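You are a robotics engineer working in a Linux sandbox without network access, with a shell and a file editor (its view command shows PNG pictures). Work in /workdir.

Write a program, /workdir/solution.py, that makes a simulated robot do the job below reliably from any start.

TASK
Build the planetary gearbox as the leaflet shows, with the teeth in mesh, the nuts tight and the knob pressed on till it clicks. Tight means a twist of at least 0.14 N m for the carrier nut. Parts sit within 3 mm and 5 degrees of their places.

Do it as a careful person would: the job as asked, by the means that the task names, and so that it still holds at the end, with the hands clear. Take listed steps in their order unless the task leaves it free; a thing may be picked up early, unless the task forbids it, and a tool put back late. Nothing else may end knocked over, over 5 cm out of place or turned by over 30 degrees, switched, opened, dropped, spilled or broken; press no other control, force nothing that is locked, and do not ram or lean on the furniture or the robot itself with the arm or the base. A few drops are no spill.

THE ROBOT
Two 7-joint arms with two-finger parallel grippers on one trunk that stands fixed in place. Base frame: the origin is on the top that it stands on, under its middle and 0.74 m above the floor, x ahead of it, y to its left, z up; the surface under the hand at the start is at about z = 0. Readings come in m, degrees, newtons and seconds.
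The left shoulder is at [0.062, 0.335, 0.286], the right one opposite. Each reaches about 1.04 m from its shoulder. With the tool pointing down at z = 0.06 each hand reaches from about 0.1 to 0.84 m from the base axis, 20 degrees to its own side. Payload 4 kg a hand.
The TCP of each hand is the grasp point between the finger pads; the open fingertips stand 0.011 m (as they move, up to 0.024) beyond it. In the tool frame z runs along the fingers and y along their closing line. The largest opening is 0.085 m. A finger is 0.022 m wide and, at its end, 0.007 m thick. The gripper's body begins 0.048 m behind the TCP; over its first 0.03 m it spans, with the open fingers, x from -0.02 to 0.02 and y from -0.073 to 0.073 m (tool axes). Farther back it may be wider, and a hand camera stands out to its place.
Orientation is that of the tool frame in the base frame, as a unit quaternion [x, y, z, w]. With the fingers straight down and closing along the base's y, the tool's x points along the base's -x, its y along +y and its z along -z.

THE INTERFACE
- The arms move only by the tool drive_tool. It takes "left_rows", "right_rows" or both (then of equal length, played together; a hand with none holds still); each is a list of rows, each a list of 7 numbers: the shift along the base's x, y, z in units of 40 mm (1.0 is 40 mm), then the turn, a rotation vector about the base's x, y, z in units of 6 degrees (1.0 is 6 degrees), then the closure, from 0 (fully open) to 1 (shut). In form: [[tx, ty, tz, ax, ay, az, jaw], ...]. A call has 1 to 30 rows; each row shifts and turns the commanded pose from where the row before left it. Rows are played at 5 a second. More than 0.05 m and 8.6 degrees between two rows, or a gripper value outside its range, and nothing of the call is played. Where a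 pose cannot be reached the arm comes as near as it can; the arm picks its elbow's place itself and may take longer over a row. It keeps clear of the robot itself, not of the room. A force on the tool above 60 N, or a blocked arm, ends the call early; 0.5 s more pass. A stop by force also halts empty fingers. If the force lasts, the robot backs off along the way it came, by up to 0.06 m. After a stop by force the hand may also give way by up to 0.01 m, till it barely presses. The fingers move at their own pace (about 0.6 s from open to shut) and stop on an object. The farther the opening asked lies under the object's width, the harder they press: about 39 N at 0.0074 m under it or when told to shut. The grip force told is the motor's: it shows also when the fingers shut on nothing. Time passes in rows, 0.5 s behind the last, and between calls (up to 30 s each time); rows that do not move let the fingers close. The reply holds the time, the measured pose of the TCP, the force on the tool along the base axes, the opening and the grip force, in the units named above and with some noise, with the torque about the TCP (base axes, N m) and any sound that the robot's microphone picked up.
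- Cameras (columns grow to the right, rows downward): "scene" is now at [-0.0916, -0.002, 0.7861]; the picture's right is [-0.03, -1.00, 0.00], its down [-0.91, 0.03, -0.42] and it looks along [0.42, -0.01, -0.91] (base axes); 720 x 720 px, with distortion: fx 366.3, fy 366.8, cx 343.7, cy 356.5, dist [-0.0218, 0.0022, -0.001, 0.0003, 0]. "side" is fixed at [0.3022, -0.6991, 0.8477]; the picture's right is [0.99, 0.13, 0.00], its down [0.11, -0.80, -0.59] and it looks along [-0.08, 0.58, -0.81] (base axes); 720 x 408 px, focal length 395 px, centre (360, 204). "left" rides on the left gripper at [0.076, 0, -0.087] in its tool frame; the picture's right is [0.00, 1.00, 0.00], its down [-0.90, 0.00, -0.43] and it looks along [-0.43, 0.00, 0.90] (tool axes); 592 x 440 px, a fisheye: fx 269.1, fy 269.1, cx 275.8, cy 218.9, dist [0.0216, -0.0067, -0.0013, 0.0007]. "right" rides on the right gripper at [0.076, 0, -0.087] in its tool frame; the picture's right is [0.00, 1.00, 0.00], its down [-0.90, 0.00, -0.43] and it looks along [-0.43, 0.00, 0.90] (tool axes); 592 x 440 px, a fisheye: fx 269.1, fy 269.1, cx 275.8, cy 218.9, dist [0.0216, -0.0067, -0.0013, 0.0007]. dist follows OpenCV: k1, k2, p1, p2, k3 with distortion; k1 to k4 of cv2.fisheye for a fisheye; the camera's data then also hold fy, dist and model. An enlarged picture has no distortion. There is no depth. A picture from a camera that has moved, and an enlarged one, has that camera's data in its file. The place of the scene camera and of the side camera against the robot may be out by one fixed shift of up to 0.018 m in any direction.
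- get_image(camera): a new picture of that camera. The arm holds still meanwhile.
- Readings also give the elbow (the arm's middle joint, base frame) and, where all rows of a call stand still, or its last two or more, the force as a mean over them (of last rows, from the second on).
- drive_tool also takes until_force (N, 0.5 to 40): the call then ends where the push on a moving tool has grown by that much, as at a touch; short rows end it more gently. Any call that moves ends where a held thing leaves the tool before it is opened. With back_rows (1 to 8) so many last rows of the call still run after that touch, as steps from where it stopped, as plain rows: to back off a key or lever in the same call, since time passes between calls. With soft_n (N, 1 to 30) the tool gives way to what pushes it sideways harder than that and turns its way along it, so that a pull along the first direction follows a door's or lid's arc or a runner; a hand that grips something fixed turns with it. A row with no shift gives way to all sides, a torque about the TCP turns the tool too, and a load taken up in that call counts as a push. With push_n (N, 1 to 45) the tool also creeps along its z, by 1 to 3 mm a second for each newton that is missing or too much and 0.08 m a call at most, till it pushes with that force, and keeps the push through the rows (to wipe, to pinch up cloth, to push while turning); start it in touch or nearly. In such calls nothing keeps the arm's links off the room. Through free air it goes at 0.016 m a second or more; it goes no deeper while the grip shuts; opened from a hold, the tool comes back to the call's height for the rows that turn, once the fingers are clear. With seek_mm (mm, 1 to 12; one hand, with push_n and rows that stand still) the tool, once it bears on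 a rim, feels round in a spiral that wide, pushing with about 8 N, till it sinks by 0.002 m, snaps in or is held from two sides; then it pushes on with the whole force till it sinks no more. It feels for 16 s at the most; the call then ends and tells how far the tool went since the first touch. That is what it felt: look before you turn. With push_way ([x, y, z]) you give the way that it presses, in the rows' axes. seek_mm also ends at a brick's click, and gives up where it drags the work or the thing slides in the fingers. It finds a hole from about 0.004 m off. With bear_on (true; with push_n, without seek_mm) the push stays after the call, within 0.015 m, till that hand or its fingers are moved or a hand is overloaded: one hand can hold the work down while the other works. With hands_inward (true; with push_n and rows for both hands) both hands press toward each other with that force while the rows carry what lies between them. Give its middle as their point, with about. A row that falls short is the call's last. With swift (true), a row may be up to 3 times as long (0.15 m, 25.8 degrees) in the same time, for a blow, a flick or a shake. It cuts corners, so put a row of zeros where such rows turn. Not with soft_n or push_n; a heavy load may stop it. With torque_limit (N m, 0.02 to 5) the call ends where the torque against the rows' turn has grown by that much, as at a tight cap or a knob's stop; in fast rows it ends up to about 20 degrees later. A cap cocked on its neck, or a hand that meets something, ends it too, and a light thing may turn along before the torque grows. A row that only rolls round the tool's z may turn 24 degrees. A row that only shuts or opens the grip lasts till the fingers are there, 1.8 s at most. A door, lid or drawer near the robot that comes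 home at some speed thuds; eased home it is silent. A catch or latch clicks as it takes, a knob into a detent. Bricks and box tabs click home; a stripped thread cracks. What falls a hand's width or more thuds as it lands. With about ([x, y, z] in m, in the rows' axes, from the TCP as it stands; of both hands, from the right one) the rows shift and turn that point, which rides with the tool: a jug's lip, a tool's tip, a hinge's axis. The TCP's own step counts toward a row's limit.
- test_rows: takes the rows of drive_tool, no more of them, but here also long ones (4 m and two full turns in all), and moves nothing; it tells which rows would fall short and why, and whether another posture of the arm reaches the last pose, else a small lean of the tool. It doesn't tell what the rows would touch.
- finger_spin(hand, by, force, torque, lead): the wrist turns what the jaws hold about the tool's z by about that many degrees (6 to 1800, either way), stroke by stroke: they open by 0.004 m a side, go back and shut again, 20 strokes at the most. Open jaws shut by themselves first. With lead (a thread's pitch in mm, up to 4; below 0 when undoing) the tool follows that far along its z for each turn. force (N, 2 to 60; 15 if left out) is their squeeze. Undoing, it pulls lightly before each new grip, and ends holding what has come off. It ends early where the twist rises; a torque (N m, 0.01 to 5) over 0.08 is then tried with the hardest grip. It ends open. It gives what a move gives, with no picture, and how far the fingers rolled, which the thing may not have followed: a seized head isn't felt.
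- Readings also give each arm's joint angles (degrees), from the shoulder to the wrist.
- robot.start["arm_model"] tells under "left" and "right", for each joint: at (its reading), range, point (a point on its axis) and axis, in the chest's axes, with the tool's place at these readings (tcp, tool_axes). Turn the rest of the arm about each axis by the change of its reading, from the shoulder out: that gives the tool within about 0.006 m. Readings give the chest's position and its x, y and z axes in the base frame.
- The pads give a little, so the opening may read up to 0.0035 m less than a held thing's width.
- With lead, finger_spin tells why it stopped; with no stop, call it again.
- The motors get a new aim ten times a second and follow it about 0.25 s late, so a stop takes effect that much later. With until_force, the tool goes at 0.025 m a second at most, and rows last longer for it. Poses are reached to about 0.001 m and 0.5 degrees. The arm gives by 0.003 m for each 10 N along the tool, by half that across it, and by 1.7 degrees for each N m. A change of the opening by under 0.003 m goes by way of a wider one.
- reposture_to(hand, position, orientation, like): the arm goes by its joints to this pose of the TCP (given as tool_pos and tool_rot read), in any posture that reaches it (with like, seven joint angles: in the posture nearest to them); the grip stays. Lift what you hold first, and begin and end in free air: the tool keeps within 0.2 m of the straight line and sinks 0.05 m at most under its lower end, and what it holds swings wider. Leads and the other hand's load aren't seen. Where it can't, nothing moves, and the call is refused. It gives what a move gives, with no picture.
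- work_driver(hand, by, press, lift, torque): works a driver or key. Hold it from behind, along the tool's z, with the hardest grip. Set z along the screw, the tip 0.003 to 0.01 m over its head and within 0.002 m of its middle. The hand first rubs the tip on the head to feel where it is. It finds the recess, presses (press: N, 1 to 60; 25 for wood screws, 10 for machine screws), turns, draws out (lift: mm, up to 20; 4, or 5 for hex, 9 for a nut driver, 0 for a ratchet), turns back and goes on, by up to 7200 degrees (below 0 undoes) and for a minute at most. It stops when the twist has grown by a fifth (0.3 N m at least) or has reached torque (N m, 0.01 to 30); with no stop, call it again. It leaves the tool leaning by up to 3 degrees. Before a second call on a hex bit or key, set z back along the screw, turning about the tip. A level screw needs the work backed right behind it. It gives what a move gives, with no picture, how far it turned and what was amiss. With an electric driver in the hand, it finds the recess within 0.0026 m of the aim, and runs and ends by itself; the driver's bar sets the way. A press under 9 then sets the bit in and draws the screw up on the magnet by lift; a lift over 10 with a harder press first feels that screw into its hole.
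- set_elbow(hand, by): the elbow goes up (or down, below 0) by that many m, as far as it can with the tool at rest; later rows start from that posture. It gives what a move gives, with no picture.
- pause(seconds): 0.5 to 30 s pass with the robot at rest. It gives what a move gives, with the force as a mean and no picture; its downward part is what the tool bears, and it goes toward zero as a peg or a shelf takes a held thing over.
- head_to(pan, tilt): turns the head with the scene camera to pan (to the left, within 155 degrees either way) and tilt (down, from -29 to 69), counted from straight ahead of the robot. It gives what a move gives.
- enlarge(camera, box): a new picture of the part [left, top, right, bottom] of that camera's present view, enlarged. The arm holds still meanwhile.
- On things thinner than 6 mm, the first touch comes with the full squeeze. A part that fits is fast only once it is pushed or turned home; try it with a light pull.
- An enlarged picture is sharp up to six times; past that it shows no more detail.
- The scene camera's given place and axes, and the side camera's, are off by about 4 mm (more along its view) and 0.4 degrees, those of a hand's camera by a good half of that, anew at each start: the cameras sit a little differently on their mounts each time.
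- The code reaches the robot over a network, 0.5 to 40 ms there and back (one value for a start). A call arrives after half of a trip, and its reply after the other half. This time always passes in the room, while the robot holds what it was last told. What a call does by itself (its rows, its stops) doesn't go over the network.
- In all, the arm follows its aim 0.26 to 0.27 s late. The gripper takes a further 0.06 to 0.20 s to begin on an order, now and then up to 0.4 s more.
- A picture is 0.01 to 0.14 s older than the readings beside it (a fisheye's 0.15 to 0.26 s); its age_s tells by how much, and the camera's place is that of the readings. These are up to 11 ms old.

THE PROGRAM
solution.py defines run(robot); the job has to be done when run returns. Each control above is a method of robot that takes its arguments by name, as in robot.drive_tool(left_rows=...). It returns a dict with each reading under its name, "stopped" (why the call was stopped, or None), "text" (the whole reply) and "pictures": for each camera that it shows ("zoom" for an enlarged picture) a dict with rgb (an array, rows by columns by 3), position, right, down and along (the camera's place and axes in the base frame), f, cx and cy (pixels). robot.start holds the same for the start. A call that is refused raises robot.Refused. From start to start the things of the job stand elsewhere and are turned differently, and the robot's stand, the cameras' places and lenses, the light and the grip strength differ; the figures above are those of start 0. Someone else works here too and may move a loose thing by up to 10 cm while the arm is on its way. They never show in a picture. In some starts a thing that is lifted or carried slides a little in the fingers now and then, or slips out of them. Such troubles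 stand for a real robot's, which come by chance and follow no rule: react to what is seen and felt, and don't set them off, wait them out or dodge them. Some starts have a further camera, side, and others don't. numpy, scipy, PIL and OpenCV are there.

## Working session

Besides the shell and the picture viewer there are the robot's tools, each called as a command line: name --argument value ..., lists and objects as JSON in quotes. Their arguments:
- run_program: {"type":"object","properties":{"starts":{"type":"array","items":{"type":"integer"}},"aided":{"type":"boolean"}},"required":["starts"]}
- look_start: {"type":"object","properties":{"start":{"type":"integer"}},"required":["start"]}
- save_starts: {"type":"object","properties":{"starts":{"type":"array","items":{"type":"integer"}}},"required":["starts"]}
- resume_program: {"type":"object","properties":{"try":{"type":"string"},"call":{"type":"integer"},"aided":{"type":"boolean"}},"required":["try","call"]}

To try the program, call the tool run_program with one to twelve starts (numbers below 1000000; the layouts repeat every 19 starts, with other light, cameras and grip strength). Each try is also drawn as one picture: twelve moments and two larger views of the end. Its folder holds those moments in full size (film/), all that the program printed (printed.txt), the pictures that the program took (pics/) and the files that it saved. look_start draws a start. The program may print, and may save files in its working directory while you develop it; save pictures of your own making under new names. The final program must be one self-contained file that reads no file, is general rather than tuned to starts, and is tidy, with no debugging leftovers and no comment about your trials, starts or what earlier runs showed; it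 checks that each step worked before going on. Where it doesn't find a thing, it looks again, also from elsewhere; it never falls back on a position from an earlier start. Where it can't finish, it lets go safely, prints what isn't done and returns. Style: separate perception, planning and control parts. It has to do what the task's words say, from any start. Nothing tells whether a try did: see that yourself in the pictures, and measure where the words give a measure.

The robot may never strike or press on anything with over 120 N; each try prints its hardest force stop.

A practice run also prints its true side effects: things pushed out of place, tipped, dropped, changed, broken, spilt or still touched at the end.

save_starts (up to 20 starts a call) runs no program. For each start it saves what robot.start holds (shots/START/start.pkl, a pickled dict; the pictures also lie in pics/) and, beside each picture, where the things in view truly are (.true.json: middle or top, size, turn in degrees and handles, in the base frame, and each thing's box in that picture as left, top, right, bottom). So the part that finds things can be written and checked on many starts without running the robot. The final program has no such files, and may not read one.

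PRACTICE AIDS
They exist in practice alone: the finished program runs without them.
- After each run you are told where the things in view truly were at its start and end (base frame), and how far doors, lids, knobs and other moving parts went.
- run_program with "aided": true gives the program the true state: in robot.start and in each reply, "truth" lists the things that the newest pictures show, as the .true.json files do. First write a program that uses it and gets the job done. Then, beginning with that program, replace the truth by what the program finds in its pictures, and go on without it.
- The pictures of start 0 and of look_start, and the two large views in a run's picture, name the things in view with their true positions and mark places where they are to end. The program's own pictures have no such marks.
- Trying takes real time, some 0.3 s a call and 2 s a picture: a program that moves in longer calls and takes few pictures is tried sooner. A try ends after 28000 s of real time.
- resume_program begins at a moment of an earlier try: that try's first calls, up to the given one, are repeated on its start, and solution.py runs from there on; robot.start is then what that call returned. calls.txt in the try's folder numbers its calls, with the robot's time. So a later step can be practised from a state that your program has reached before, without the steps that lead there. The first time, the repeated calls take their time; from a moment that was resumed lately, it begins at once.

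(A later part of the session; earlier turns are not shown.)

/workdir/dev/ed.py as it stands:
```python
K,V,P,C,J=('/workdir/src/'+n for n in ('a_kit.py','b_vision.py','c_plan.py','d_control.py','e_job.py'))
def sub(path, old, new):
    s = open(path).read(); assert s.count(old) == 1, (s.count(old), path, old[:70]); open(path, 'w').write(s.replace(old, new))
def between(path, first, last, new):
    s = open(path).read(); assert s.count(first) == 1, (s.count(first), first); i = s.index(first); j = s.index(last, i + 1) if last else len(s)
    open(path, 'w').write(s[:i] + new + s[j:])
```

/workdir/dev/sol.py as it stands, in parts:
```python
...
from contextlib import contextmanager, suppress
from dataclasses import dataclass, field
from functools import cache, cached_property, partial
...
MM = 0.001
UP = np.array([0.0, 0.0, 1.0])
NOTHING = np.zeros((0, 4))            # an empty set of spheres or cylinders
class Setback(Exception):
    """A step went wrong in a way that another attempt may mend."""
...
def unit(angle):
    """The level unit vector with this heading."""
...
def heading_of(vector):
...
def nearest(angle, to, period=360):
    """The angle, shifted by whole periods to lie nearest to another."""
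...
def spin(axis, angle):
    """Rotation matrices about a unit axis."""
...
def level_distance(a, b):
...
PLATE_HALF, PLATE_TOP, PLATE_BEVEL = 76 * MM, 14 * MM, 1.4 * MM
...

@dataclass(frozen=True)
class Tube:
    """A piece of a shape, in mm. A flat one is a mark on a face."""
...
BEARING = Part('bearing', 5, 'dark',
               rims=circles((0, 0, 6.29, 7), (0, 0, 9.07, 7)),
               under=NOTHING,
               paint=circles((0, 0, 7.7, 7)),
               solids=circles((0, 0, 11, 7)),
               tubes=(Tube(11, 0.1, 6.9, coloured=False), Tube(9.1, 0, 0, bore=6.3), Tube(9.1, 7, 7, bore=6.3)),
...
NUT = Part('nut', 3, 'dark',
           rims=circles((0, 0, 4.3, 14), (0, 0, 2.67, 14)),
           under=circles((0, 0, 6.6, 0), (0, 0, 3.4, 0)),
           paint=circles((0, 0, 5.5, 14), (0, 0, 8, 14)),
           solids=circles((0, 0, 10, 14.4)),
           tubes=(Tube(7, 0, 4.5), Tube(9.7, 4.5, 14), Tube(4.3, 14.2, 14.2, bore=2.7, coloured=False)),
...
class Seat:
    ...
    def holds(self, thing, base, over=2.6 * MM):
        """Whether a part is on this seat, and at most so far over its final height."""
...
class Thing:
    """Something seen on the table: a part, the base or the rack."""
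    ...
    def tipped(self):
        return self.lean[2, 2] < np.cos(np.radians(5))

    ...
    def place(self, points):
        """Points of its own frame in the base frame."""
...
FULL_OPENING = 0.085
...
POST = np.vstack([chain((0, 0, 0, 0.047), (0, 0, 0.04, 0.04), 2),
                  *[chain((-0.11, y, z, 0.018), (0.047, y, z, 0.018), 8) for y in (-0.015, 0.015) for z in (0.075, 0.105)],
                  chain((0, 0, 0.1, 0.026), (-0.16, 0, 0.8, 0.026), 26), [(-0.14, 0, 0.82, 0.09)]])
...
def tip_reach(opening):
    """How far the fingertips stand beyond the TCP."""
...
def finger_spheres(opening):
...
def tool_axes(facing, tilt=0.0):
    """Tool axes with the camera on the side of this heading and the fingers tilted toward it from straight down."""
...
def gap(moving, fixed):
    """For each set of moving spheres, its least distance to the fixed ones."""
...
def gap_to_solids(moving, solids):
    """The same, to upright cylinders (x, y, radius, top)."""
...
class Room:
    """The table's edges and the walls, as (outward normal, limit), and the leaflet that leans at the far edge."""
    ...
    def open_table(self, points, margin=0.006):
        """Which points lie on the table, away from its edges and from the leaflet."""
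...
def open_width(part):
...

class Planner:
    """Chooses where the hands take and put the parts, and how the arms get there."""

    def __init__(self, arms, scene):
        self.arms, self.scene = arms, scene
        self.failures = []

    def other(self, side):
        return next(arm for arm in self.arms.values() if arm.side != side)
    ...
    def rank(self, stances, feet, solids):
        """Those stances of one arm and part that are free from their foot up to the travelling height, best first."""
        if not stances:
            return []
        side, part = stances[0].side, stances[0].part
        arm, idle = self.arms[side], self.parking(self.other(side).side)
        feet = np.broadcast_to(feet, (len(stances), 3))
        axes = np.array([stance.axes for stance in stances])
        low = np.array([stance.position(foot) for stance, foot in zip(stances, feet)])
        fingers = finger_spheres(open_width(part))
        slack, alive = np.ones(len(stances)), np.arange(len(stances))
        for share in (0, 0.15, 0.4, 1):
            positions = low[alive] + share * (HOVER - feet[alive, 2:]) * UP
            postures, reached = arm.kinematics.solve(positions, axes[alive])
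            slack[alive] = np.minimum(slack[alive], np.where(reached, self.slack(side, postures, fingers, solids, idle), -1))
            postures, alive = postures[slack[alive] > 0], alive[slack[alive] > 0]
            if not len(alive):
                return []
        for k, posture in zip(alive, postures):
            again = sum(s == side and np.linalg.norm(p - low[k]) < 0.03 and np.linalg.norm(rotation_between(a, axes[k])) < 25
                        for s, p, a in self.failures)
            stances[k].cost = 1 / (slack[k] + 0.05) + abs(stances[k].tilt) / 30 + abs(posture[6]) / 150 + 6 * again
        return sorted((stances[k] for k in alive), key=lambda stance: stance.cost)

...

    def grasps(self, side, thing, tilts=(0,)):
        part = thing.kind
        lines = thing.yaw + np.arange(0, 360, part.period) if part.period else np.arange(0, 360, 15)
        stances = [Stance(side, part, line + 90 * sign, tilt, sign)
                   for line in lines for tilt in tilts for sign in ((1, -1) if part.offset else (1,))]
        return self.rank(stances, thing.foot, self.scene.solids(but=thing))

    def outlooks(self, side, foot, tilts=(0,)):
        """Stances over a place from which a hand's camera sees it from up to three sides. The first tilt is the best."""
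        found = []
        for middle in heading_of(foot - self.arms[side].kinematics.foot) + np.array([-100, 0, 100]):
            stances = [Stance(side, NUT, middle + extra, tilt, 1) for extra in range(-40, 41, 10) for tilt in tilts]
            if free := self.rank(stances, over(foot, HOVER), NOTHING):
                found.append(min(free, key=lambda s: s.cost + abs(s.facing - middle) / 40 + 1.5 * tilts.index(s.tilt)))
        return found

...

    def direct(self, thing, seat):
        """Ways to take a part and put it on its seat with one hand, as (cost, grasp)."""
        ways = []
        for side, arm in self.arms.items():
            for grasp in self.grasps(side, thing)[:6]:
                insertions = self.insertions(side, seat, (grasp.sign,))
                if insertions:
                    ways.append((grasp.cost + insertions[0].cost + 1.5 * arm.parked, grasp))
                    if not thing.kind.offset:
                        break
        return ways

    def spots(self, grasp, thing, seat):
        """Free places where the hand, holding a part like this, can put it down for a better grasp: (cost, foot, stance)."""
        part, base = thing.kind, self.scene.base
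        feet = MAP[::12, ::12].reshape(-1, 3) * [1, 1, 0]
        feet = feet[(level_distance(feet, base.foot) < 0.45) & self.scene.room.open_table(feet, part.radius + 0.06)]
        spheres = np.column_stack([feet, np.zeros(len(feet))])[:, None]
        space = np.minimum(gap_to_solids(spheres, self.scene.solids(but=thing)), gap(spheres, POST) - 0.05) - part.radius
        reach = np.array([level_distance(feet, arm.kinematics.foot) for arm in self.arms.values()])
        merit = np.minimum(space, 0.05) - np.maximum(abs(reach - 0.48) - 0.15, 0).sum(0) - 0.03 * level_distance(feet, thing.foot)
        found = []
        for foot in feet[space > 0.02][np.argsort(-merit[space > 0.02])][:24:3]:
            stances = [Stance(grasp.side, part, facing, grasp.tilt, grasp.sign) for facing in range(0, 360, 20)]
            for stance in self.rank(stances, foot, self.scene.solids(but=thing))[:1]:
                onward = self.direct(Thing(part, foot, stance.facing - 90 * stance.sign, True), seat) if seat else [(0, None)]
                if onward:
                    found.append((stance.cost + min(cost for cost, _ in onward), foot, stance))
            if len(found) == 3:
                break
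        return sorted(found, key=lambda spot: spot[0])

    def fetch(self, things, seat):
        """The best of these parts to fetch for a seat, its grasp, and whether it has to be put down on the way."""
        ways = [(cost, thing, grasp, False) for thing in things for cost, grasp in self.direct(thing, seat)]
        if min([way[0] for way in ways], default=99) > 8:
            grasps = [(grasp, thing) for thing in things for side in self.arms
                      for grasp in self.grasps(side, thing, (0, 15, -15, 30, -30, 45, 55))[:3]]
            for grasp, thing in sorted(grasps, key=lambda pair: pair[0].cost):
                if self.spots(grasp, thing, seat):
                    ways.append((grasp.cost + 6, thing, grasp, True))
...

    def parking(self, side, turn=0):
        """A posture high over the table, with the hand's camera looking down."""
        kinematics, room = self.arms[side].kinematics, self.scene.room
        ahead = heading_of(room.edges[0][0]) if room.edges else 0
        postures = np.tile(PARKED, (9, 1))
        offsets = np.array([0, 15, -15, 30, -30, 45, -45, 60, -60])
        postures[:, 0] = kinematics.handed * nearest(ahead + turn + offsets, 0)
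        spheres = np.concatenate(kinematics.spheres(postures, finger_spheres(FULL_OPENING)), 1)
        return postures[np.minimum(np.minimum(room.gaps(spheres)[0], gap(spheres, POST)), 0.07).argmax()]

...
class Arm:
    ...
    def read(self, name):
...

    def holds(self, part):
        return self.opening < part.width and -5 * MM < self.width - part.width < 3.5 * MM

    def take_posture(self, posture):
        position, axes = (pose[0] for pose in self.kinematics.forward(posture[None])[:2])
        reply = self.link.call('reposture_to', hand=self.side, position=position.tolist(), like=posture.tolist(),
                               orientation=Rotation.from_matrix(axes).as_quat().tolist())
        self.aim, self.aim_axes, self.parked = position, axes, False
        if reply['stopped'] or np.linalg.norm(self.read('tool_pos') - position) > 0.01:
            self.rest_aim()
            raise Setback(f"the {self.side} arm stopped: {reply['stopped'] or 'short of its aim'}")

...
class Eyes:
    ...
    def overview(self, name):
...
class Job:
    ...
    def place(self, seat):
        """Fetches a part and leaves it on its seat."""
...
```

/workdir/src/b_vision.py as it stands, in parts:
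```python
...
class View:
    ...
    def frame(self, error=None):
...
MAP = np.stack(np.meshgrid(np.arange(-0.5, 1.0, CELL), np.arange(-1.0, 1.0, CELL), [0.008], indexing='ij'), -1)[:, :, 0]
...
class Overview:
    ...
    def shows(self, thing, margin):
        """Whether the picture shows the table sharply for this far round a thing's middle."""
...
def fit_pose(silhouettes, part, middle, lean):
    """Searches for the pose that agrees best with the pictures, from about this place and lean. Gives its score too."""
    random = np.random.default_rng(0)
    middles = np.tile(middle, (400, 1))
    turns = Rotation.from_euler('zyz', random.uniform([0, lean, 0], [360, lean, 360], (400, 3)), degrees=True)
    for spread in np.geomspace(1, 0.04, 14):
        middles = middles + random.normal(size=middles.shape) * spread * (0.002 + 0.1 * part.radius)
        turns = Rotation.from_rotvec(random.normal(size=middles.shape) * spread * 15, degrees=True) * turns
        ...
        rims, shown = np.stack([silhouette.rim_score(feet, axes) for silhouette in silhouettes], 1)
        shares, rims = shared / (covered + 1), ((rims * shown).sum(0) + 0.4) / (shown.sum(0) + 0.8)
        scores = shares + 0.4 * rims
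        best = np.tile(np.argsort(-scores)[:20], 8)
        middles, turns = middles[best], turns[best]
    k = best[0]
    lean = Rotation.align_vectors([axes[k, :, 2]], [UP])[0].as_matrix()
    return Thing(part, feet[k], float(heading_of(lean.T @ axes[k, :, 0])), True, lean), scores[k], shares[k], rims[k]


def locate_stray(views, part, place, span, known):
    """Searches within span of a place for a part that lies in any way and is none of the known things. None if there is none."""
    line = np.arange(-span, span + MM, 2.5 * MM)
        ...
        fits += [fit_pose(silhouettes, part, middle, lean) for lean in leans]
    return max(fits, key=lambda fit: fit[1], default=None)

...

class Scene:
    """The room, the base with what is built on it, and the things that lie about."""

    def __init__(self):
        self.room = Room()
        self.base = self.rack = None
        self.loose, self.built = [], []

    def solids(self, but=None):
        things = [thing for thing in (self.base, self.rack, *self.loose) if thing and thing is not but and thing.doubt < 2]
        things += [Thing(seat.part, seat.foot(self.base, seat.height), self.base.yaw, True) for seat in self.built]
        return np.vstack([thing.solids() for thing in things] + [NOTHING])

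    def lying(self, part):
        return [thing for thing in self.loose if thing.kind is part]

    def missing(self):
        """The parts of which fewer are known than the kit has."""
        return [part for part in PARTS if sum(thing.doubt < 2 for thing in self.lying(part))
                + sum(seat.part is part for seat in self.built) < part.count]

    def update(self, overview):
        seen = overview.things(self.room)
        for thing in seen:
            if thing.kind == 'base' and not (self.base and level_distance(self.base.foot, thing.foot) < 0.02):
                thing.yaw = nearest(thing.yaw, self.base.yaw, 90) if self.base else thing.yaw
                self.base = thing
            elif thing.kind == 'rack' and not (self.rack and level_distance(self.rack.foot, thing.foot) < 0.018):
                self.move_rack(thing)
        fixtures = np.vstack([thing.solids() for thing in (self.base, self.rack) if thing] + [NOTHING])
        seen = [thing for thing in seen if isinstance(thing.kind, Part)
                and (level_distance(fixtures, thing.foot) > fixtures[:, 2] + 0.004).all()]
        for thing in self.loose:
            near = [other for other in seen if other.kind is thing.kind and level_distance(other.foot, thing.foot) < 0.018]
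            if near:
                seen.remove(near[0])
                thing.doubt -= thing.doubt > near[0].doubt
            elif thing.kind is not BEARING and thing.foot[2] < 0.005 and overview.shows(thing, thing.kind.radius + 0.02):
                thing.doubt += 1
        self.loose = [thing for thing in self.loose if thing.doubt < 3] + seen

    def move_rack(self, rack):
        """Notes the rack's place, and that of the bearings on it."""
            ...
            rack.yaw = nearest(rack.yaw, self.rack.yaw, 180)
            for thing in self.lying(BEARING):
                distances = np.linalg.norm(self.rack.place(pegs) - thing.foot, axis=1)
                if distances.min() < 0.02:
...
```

```bash
cd /workdir; cat /tmp/false.txt | cut -c1-500; python3 - <<'E'
exec(open('/workdir/dev/ed.py').read())
sub(K, "return self.lean[2, 2] < np.cos(np.radians(5))", "return self.lean[2, 2] < np.cos(np.radians(1))")
between(P, "@dataclass\nclass Stance:", "class Planner:", '''TILTS = (0, 5, -5, 15, -15, 30, -30, -40, 45, 55)
PLAYS = (12 * MM, 5 * MM)             # between a part and the open fingers: ample, and for tight places


@dataclass
class Stance:
    """A pose of the hand in which it holds a part that rests at some place."""
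    side: str
    part: Part
    facing: float
    tilt: float = 0.0
    sign: int = 1             # the part's axis lies on the tool's -y side (1) or on its +y side (-1)
    lean: float = None        # that of a tipped part, in the sense of the tilt
    rise: float = 0.0         # how far its lean lifts the place that the fingers take
    play: float = PLAYS[0]
    grip: np.ndarray = None   # the middle of the part's belly in the tool frame
    cost: float = 0.0

    def __post_init__(self):
        """Tilted fingers take the part near their lower corner."""
        if self.grip is None:
            sine = abs(np.sin(np.radians(self.tilt)))
            shift = np.sign(self.tilt) * (5.5 + 4.5 * sine) * MM
            corner = (11 * MM - abs(shift)) * sine
            if self.rough:
                tips = max(self.drop + self.rise - 6 * MM, 2.5 * MM + corner)
            else:
                tips = max(self.part.tips, self.part.ledge + 1.3 * MM + corner)
            self.grip = [-shift, -self.sign * self.part.offset, tip_reach(self.width)] + (self.drop - tips) * self.axes[2]

    @property
    def rough(self):
        """Whether the part is held by its belly, only to be put down again."""
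        return self.lean is not None

    @property
    def width(self):
        return self.part.belly[0] if self.rough else self.part.width

    @property
    def opening(self):
        return min(self.width + self.play, FULL_OPENING)

    @property
    def drop(self):
        return self.part.drop(np.cos(np.radians(self.lean or 0)))

    @property
    def axes(self):
        return tool_axes(self.facing, self.tilt)

    @property
    def hold(self):
        """The part's footing in the tool frame."""
        return self.grip - self.drop * self.axes[2]

    @property
    def righting(self):
        """The tilt at which the part stands upright."""
        return nearest(self.tilt - (self.lean or 0), np.mean([min(TILTS), max(TILTS)]))

    def turned(self, facing, tilt):
        """Another pose with the same grip."""
        lean = nearest(self.lean + tilt - self.tilt, 0) if self.rough else None
        return replace(self, facing=facing, tilt=tilt, lean=lean, play=PLAYS[0])

    def position(self, footing):
        return footing - self.axes @ self.hold

    def thing(self, footing):
        """The held part."""
        lean = spin(unit(self.facing + 90), -np.float64(self.lean or 0))
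        thing = Thing(self.part, np.zeros(3), self.facing - 90 * self.sign, True, lean, unsure=self.rough)
        thing.foot = footing - thing.footing
        return thing

    def load(self):
        """Spheres that stand for the part, in the tool frame."""
        solids = self.thing(np.zeros(3)).solids()[::1 + len(self.part.solids) // 15]
        return np.column_stack([self.hold + solids[:, :3] @ self.axes, solids[:, 2]])


''')
sub(K, "from dataclasses import dataclass, field", "from dataclasses import dataclass, field, replace")
sub(P, "        side, part = stances[0].side, stances[0].part\n", "        side = stances[0].side\n")
sub(P, "fingers = finger_spheres(open_width(part))", "fingers = finger_spheres(stances[0].opening)")
sub(P, '"""Those stances of one arm and part that are free', '"""Those stances of one arm and opening that are free')
between(P, "    def grasps(self", "    def outlooks", '''    def grasps(self, side, thing, tilts=(0,), play=PLAYS[0]):
        """Free grasps, best first. A tipped part is taken across its lean, with a tilt that helps to right it."""
        part, axis, stances = thing.kind, thing.lean[:, 2], []
        for line in thing.yaw + np.arange(0, 360, part.period) if part.period else heading_of(axis) + np.arange(0, 360, 15):
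            slope = -axis @ unit(line)
            for sign in (1, -1) if part.offset else (1,):
                facing = line + 90 * sign
                lean = np.degrees(np.arctan2(-axis @ unit(facing), axis[2])) if thing.tipped else None
                if abs(slope) < 0.28:
                    stances += [Stance(side, part, facing, tilt, sign, lean, slope * part.offset, play) for tilt in tilts]
        stances = self.rank(stances, thing.footing, self.scene.solids(but=thing))
        for stance in stances if thing.tipped else ():
            tilt = np.clip(stance.righting, min(TILTS), max(TILTS))
            stance.cost += abs(tilt) / 30 + abs(stance.righting - tilt) / 8 + 6 * abs(axis @ stance.axes[:, 1])
        return sorted(stances, key=lambda stance: stance.cost)

''')
sub(P, "Stance(side, NUT, middle + extra, tilt, 1)", "Stance(side, NUT, middle + extra, tilt)")
between(P, "    def direct(self", "    def parking(", '''    def direct(self, thing, seat):
        """Ways to take a part and put it on its seat with one hand, as (cost, grasp)."""
        ways = []
        for side, arm in self.arms.items():
            for grasp in self.grasps(side, thing)[:6]:
                insertions = self.insertions(side, seat, (grasp.sign,))
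                if insertions:
                    ways.append((grasp.cost + insertions[0].cost + 1.5 * arm.parked, grasp))
                    if not thing.kind.offset:
                        break
        return ways

    def spots(self, grasp, thing, seat):
        """Free places where the hand, holding a part like this, can put it down for a better grasp: (cost, foot, stance)."""
        part, base, solids = thing.kind, self.scene.base, self.scene.solids(but=thing)
        feet = MAP[::12, ::12].reshape(-1, 3) * [1, 1, 0]
        feet = feet[(level_distance(feet, base.foot) < 0.45) & self.scene.room.open_table(feet, part.radius + 0.06)]
        spheres = np.column_stack([feet, np.zeros(len(feet))])[:, None]
        space = np.minimum(gap_to_solids(spheres, solids), gap(spheres, POST) - 0.05) - part.radius
        reach = np.array([level_distance(feet, arm.kinematics.foot) for arm in self.arms.values()])
        merit = np.minimum(space, 0.07) - np.maximum(abs(reach - 0.48) - 0.15, 0).sum(0) - 0.03 * level_distance(feet, thing.foot)
        best = np.clip(grasp.righting, min(TILTS), max(TILTS))
        tilts = {best * share for share in ((1, 0.85, 0.6, 0) if grasp.rough else (1,))}
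        found = []
        for foot in feet[space > 0.02][np.argsort(-merit[space > 0.02])][:24:3]:
            stances = self.rank([grasp.turned(facing, tilt) for facing in range(0, 360, 20) for tilt in tilts], foot, solids)
            if stances:
                cost, stance = min(((s.cost + abs(s.lean or 0) / 8, s) for s in stances), key=lambda pair: pair[0])
                onward = self.direct(Thing(part, foot, stance.thing(foot).yaw, True), seat) if seat else [(0, None)]
                if onward:
                    found.append((cost + min(cost for cost, _ in onward), foot, stance))
            if len(found) == 3:
                break
        return sorted(found, key=lambda spot: spot[0])

    def fetch(self, things, seat):
        """The best of these parts to fetch for a seat, its grasp, and whether it has to be put down on the way."""
        ways = [(cost, thing, grasp, False) for thing in things if not thing.tipped for cost, grasp in self.direct(thing, seat)]
        for play, penalty in zip(PLAYS, (6, 10)):
            if min([way[0] for way in ways], default=99) > 2 * penalty - 4:
                grasps = [(grasp, thing) for thing in things for side in self.arms
                          for grasp in self.grasps(side, thing, TILTS, play)[:3]]
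                for grasp, thing in sorted(grasps, key=lambda pair: pair[0].cost):
                    if self.spots(grasp, thing, seat):
                        ways.append((grasp.cost + penalty, thing, grasp, True))
                        break
        if not ways:
            raise Setback(f'neither hand can get at the {seat.part.name}')
        return min(ways, key=lambda way: way[0])[1:]

''')
between(C, "    def holds(self, part):", "    def take_posture", '''    def holds(self, grasp):
        if grasp.rough:
            return self.width > self.opening + 4 * MM
        return self.opening < grasp.width and abs(self.width - grasp.width) < 3.8 * MM

''')
# vision
between(V, "    return max(fits, key=lambda fit: fit[1], default=None)", "# ====", '''    return max(fits, key=lambda fit: fit[1], default=(None, 0))


def settled(thing):
    """A fitted part with the upper face for its top, if both are alike, and standing flat if it does within the fit's error."""
    part = thing.kind
    middle, axis = thing.place(part.belly[1] * UP), thing.lean[:, 2]
    axis = -axis if axis[2] < 0 and not len(part.under) else axis
    axis = UP if axis[2] > np.cos(max(2 * MM / part.radius, 0.04)) else axis
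    foot = middle - part.belly[1] * axis
    for floor in (0, PLATE_TOP) if axis is UP else ():
        foot[2] = floor if -2 * MM < foot[2] - floor < 1.5 * MM else foot[2]
    return Thing(part, foot, thing.yaw, True, Rotation.align_vectors([axis], [UP])[0].as_matrix())


''')
sub(V, '''    k = best[0]
    lean = Rotation.align_vectors([axes[k, :, 2]], [UP])[0].as_matrix()
    return Thing(part, feet[k], float(heading_of(lean.T @ axes[k, :, 0])), True, lean), scores[k], shares[k], rims[k]
''', '''    foot, axes = feet[best[0]], axes[best[0]]
    lean = Rotation.align_vectors([axes[:, 2]], [UP])[0].as_matrix()
    return settled(Thing(part, foot, float(heading_of(lean.T @ axes[:, 0])), True, lean)), scores.max()
''')
sub(V, '''        shares, rims = shared / (covered + 1), ((rims * shown).sum(0) + 0.4) / (shown.sum(0) + 0.8)
        scores = shares + 0.4 * rims
''', '''        scores = shared / (covered + 1) + 0.4 * ((rims * shown).sum(0) + 0.4) / (shown.sum(0) + 0.8)
''')
sub(V, '"""Searches within span of a place for a part that lies in any way and is none of the known things. None if there is none."""', '"""The likeliest pose, within span of a place, of a part that is none of the known things, and its score."""')
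between(V, "class Scene:", "    def move_rack", '''class Scene:
    """The room, the base with what is built on it, and the things that lie about."""

    def __init__(self):
        self.room = Room()
        self.base = self.rack = None
        self.loose, self.built = [], []
        self.surveyed = False         # what turns up after that may have fallen

    def things(self):
        things = [thing for thing in (self.base, self.rack, *self.loose) if thing and thing.doubt < 2]
        return things + [Thing(seat.part, seat.foot(self.base, seat.height), self.base.yaw, True) for seat in self.built]

    def solids(self, but=None):
        return np.vstack([thing.solids() for thing in self.things() if thing is not but] + [NOTHING])

    def lying(self, part, unsure=False):
        return [thing for thing in self.loose if thing.kind is part and thing.doubt < 2 and thing.unsure == unsure]

    def lacks(self, part):
        """Whether fewer of a part are known than the kit has."""
        return len(self.lying(part)) + sum(seat.part is part for seat in self.built) < part.count

    def add(self, thing):
        """Notes a part that has been measured, in place of what was supposed to lie there."""
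        self.loose = [other for other in self.loose if level_distance(other.footing, thing.footing) > 0.016
                      or other.exact and not other.unsure and other.doubt < 2] + [thing]

    def update(self, overview):
        seen = overview.things(self.room)
        for thing in seen:
            if thing.kind == 'base' and not (self.base and level_distance(self.base.foot, thing.foot) < 0.02):
                thing.yaw = nearest(thing.yaw, self.base.yaw, 90) if self.base else thing.yaw
                self.base = thing
            elif thing.kind == 'rack' and not (self.rack and level_distance(self.rack.foot, thing.foot) < 0.018):
                self.move_rack(thing)
        taken = np.vstack([thing.solids() for thing in (self.base, self.rack, *self.lying(BEARING)) if thing] + [NOTHING])
        new = [thing for thing in seen if isinstance(thing.kind, Part) and (level_distance(taken, thing.foot) > taken[:, 2] + 0.004).all()]
        gone = []
        for thing in self.loose:
            near = [other for other in new if other.kind is thing.kind and level_distance(other.foot, thing.footing) < 0.018]
            if near:
                new.remove(near[0])
                thing.doubt -= thing.doubt > near[0].doubt
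            elif thing.kind is not BEARING and not thing.tipped and thing.foot[2] < 0.005:
                gone += [thing] * bool(overview.shows(thing, thing.kind.radius + 0.02))
        for thing in gone:
            thing.doubt += 1 + any(other.kind is thing.kind for other in new)
        if self.surveyed and self.lacks(BEARING):
            new += [Thing(BEARING, speck.foot) for speck in new if speck.kind is NUT]
        for thing in new:
            thing.unsure = self.surveyed
        self.loose = [thing for thing in self.loose if thing.doubt < 3] + new

''')
sub(V, "            for thing in self.lying(BEARING):\n                distances", "            for thing in [thing for thing in self.loose if thing.kind is BEARING]:\n                distances")
E
```

```text
(no output)
```

```bash
cd /workdir && wc -l src/*.py && cat /tmp/false.txt | head -40; cat src/a_kit.py
```

```text
   264 src/a_kit.py
   711 src/b_vision.py
   432 src/c_plan.py
   180 src/d_control.py
   407 src/e_job.py
  1994 total
nut [('0.79', '0.55', '0.6', '104/drop_00_bear'), ('0.78', '0.56', '0.55', '104/drop_12_bear'), ('0.77', '0.51', '0.66', '101/drop_05_bear'), ('0.76', '0.49', '0.69', '105/drop_00_bear'), ('0.72', '0.46', '0.64', '102/drop_00_bear'), ('0.71', '0.45', '0.65', '105/drop_01_bear'), ('0.71', '0.44', '0.68', '105/drop_10_bear'), ('0.69', '0.43', '0.65', '104/drop_03_bear')]
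"""Builds the planetary gearbox that the leaflet shows.

The file runs from the kit's measures over perception and planning to control.
Lengths are in m and angles in degrees, in the base frame unless said otherwise.
"""
import re
from contextlib import contextmanager, suppress
from dataclasses import dataclass, field, replace
from functools import cache, cached_property, partial
from itertools import islice

import cv2
import numpy as np
from scipy.ndimage import gaussian_filter1d
from scipy.optimize import least_squares
from scipy.sparse.csgraph import dijkstra
from scipy.spatial.transform import Rotation

MM = 0.001
UP = np.array([0.0, 0.0, 1.0])
NOTHING = np.zeros((0, 4))            # an empty set of spheres or cylinders


class Setback(Exception):
    """A step went wrong in a way that another attempt may mend."""


# ======================================================================
# Geometry
# ======================================================================

def unit(angle):
    """The level unit vector with this heading."""
    a = np.radians(angle)
    return np.stack([np.cos(a), np.sin(a), np.zeros_like(a)], -1)


def heading_of(vector):
    return np.degrees(np.arctan2(vector[..., 1], vector[..., 0]))


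def nearest(angle, to, period=360):
    """The angle, shifted by whole periods to lie nearest to another."""
    return to + (angle - to + period / 2) % period - period / 2


def spin(axis, angle):
    """Rotation matrices about a unit axis."""
    x, y, z = axis
    k = np.array([[0, -z, y], [z, 0, -x], [-y, x, 0]])
    a = np.radians(angle)[..., None, None]
    return np.eye(3) + np.sin(a) * k + (1 - np.cos(a)) * (k @ k)


def rotation_between(first, second):
    """The rotation vector, in degrees, that takes one set of axes to another."""
    return Rotation.from_matrix(second @ np.swapaxes(first, -1, -2)).as_rotvec(degrees=True)


def over(point, height):
    return np.array([point[0], point[1], height])


def level_distance(a, b):
    return np.linalg.norm(np.asarray(a)[..., :2] - np.asarray(b)[..., :2], axis=-1)


# ======================================================================
# The kit
# ======================================================================

PLATE_HALF, PLATE_TOP, PLATE_BEVEL = 76 * MM, 14 * MM, 1.4 * MM
PIN_CIRCLE = 36 * MM
PIN_ANGLES = (0, 120, 240)
RACK_HALF, RACK_PITCH, PEG_TOP = (110 * MM, 20 * MM), 44 * MM, 12 * MM


def circles(*rows):
    """Level circles (x, y, radius, z), from mm."""
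    return np.array(rows, float) * MM


def around(distance, radius, z, count=3):
    """Rows for circles() that stand evenly round the axis."""
    return [(*distance * unit(a)[:2], radius, z) for a in np.arange(count) * 360 / count]


@dataclass(frozen=True)
class Tube:
    """A piece of a shape, in mm. A flat one is a mark on a face."""
    radius: float
    bottom: float
    top: float
    bore: float = 0.0
    coloured: bool = True
    at: tuple = (0, 0)


@dataclass(frozen=True, eq=False)
class Part:
    """A part of the kit, upright, with the origin in the middle of its foot."""
    name: str
    count: int
    colour: str
    rims: np.ndarray      # circular edges that show from above
    under: np.ndarray     # those that show from below
    paint: np.ndarray     # circles that lie on faces of its colour
    solids: np.ndarray    # upright cylinders that make up its bulk, by their top circles
    tubes: tuple          # its shape as it shows from any side
    width: float          # between the pads
    tips: float           # height of the fingertips over its foot
    belly: tuple          # its greatest width and the height of that, for a rough grasp
    ledge: float = 0.0    # height that the fingers have to stay above
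    offset: float = 0.0   # from its axis to the TCP, along the closing line
    period: float = 0.0   # turn after which it looks the same, if it isn't round
    twist: float = 0.0    # turn to and fro that helps it onto its seat

    @property
    def radius(self):
        return (np.hypot(self.solids[:, 0], self.solids[:, 1]) + self.solids[:, 2]).max()

    def drop(self, cosine):
        """How far its lowest point is under the middle of its belly, by the cosine of its lean."""
        sine = np.sqrt(np.maximum(1 - cosine**2, 0))
        return np.max([(self.belly[1] - z * MM) * cosine + (tube.radius + np.hypot(*tube.at) / 2) * MM * sine
                       for tube in self.tubes for z in (tube.bottom, tube.top)], 0)


RING = Part('ring gear', 1, 'blue',
            rims=circles((0, 0, 65.75, 14.5), (0, 0, 57.5, 15)),
            under=NOTHING,
            paint=circles((0, 0, 62, 15)),
            solids=circles(*around(58.5, 7.5, 15, 40)),
            tubes=(Tube(66, 0, 15, bore=53),),
            width=14.8 * MM, tips=6 * MM, belly=(14.8 * MM, 7.5 * MM), offset=58.5 * MM)
BEARING = Part('bearing', 5, 'dark',
               rims=circles((0, 0, 6.29, 7), (0, 0, 9.07, 7)),
               under=NOTHING,
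               paint=circles((0, 0, 7.7, 7)),
               solids=circles((0, 0, 11, 7)),
               tubes=(Tube(11, 0.1, 6.9, coloured=False), Tube(9.1, 0, 0, bore=6.3), Tube(9.1, 7, 7, bore=6.3)),
               width=22 * MM, tips=2 * MM, belly=(22 * MM, 3.5 * MM))
SUN = Part('sun gear', 1, 'yellow',
           rims=circles((0, 0, 13.45, 22), (0, 0, 2.55, 48)),
           under=circles((0, 0, 11.3, 0)),
           paint=circles((0, 0, 11.5, 22), (0, 0, 9, 22)),
           solids=circles((0, 0, 20.5, 11), (0, 0, 14, 22), (0, 0, 4, 48)),
           tubes=(Tube(19, 0, 11), Tube(14, 11, 22), Tube(4, 22, 48, coloured=False)),
           width=28 * MM, tips=13.5 * MM, belly=(40 * MM, 6 * MM), ledge=11 * MM)
PLANET = Part('planet gear', 3, 'orange',
              rims=circles((0, 0, 13.66, 22), (0, 0, 5.07, 22), (0, 0, 4.5, 21.2)),
              under=circles((0, 0, 11.3, 0)),
              paint=circles((0, 0, 12, 22), (0, 0, 7, 22)),
              solids=circles((0, 0, 20.5, 11), (0, 0, 14, 22)),
              tubes=(Tube(19, 0, 11), Tube(14, 11, 22)),
              width=28 * MM, tips=14.5 * MM, belly=(40 * MM, 6 * MM), ledge=11 * MM, twist=14)
CARRIER = Part('carrier', 1, 'green',
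               rims=circles((0, 0, 14.9, 10.4), (0, 0, 11.9, 11), (0, 0, 11.25, 9.4), *around(36, 2.8, 7)),
               under=NOTHING,
               paint=circles((0, 0, 13.4, 11), *around(36, 5.5, 7), *around(23, 4, 7)),
               solids=circles((0, 0, 15, 11), *around(22, 8, 7), *around(36, 8.3, 7)),
               tubes=(Tube(15, 0, 11), *[Tube(8.5, 0, 7, at=row[:2]) for row in around(23, 0, 0) + around(36, 0, 0)]),
               width=59.5 * MM, tips=1.5 * MM, belly=(59.5 * MM, 3.5 * MM), offset=14.6 * MM, period=120, twist=1.2)
NUT = Part('nut', 3, 'dark',
           rims=circles((0, 0, 4.3, 14), (0, 0, 2.67, 14)),
           under=circles((0, 0, 6.6, 0), (0, 0, 3.4, 0)),
           paint=circles((0, 0, 5.5, 14), (0, 0, 8, 14)),
           solids=circles((0, 0, 10, 14.4)),
           tubes=(Tube(7, 0, 4.5), Tube(9.7, 4.5, 14), Tube(4.3, 14.2, 14.2, bore=2.7, coloured=False)),
           width=19.5 * MM, tips=6.5 * MM, belly=(19.5 * MM, 9.5 * MM))
KNOB = Part('knob', 1, 'red',
            rims=circles((0, 0, 15.85, 15.5), (0, 0, 12.9, 17.7)),
            under=circles((0, 0, 4.2, 0)),
            paint=circles((0, 0, 14, 17), (0, 0, 8, 18)),
            solids=circles((0, 0, 18, 11), (0, 0, 16, 18)),
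            tubes=(Tube(17.5, 0, 12), Tube(15.5, 12, 17.5)),
            width=32 * MM, tips=10 * MM, belly=(35 * MM, 6 * MM), ledge=8.5 * MM)
PARTS = (RING, BEARING, SUN, PLANET, CARRIER, NUT, KNOB)

BASE_SOLIDS = circles(*[(x, y, 11, 14) for x in np.linspace(-67, 67, 11) for y in np.linspace(-67, 67, 11)],
                      *around(68.7, 2.5, 18, 90), (0, 0, 4, 22), *around(36, 4, 60))
RACK_SOLIDS = circles(*[(x, 0, 22, 6) for x in np.linspace(-92, 92, 11)],
                      *[(x, 0, 6, 21) for x in np.arange(-2, 3) * 44])


@dataclass(frozen=True, eq=False)
class Seat:
    """Where a part belongs on the base. Heights are those of its foot."""
    name: str
    part: Part
    pin: object           # the pin's angle on the base, or None for the middle
    entry: float          # where it meets the top of what it goes onto
    release: float        # how far the fingers can guide it
    height: float         # where it ends
    lines: tuple          # headings of the closing line, from the pin's, that keep the fingers clear

    def foot(self, base, height):
        offset = np.zeros(3) if self.pin is None else PIN_CIRCLE * unit(base.yaw + self.pin)
        return base.foot + offset + height * UP

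    def holds(self, thing, base, over=2.6 * MM):
        """Whether a part is on this seat, and at most so far over its final height."""
        return level_distance(thing.foot, self.foot(base, 0)) < 1.6 * MM and thing.foot[2] < self.height + over


def on_pins(name, part, entry, release, height):
    return [Seat(f'{name} on pin {k + 1}', part, pin, entry * MM, release * MM, height * MM, (90,))
            for k, pin in enumerate(PIN_ANGLES)]


def in_middle(name, part, entry, release, height, line=90):
    return [Seat(name, part, None, entry * MM, release * MM, height * MM, tuple(line + pin for pin in PIN_ANGLES))]


LEAFLET = (in_middle('ring gear in the rim', RING, 18, 14, 14, line=60)
           + in_middle('bearing on the stub', BEARING, 22, 15.5, 15)
           + on_pins('bearing', BEARING, 60, 28.5, 15)
           + in_middle('sun gear on its bearing', SUN, 22, 15.5, 15)
           + on_pins('planet gear', PLANET, 60, 15.5, 15)
           + in_middle('carrier on the pins', CARRIER, 60, 39.5, 39, line=0)
           + on_pins('nut', NUT, 60, 51.5, 46)
           + in_middle('bearing in the carrier', BEARING, 63, 49, 44.5)
           + in_middle('knob on the shaft', KNOB, 63, 52, 52))


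@dataclass(eq=False)
class Thing:
    """Something seen on the table: a part, the base or the rack."""
    kind: object                  # a Part, 'base' or 'rack'
    foot: np.ndarray
    yaw: float = 0.0
    exact: bool = False           # measured close up
    lean: np.ndarray = field(default_factory=lambda: np.eye(3))
    doubt: int = 0                # grows when it isn't found where it should be
    unsure: bool = False          # it may have tipped over

    @property
    def axes(self):
        return self.lean @ spin(UP, np.float64(self.yaw))

    @property
    def tipped(self):
        return self.lean[2, 2] < np.cos(np.radians(1))

    @property
    def footing(self):
        """The point under a part's middle, level with its lowest one."""
        return self.place(self.kind.belly[1] * UP) - self.kind.drop(self.lean[2, 2]) * UP if self.tipped else self.foot

    def place(self, points):
        """Points of its own frame in the base frame."""
        return self.foot + points @ self.axes.T

    def solids(self):
        """Its bulk as upright cylinders (x, y, radius, top)."""
        if self.kind is CARRIER and not self.exact:
            own = circles((0, 0, 45, 11))
        elif isinstance(self.kind, Part):
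            own = self.kind.solids
        else:
            own = BASE_SOLIDS if self.kind == 'base' else RACK_SOLIDS
        own = np.vstack([own, own * [1, 1, 1, 0]]) if self.tipped else own
        tops = self.place(own[:, [0, 1, 3]])
        return np.column_stack([tops[:, :2], own[:, 2], tops[:, 2] + own[:, 2] * np.linalg.norm(self.lean[:2, 2])])
```

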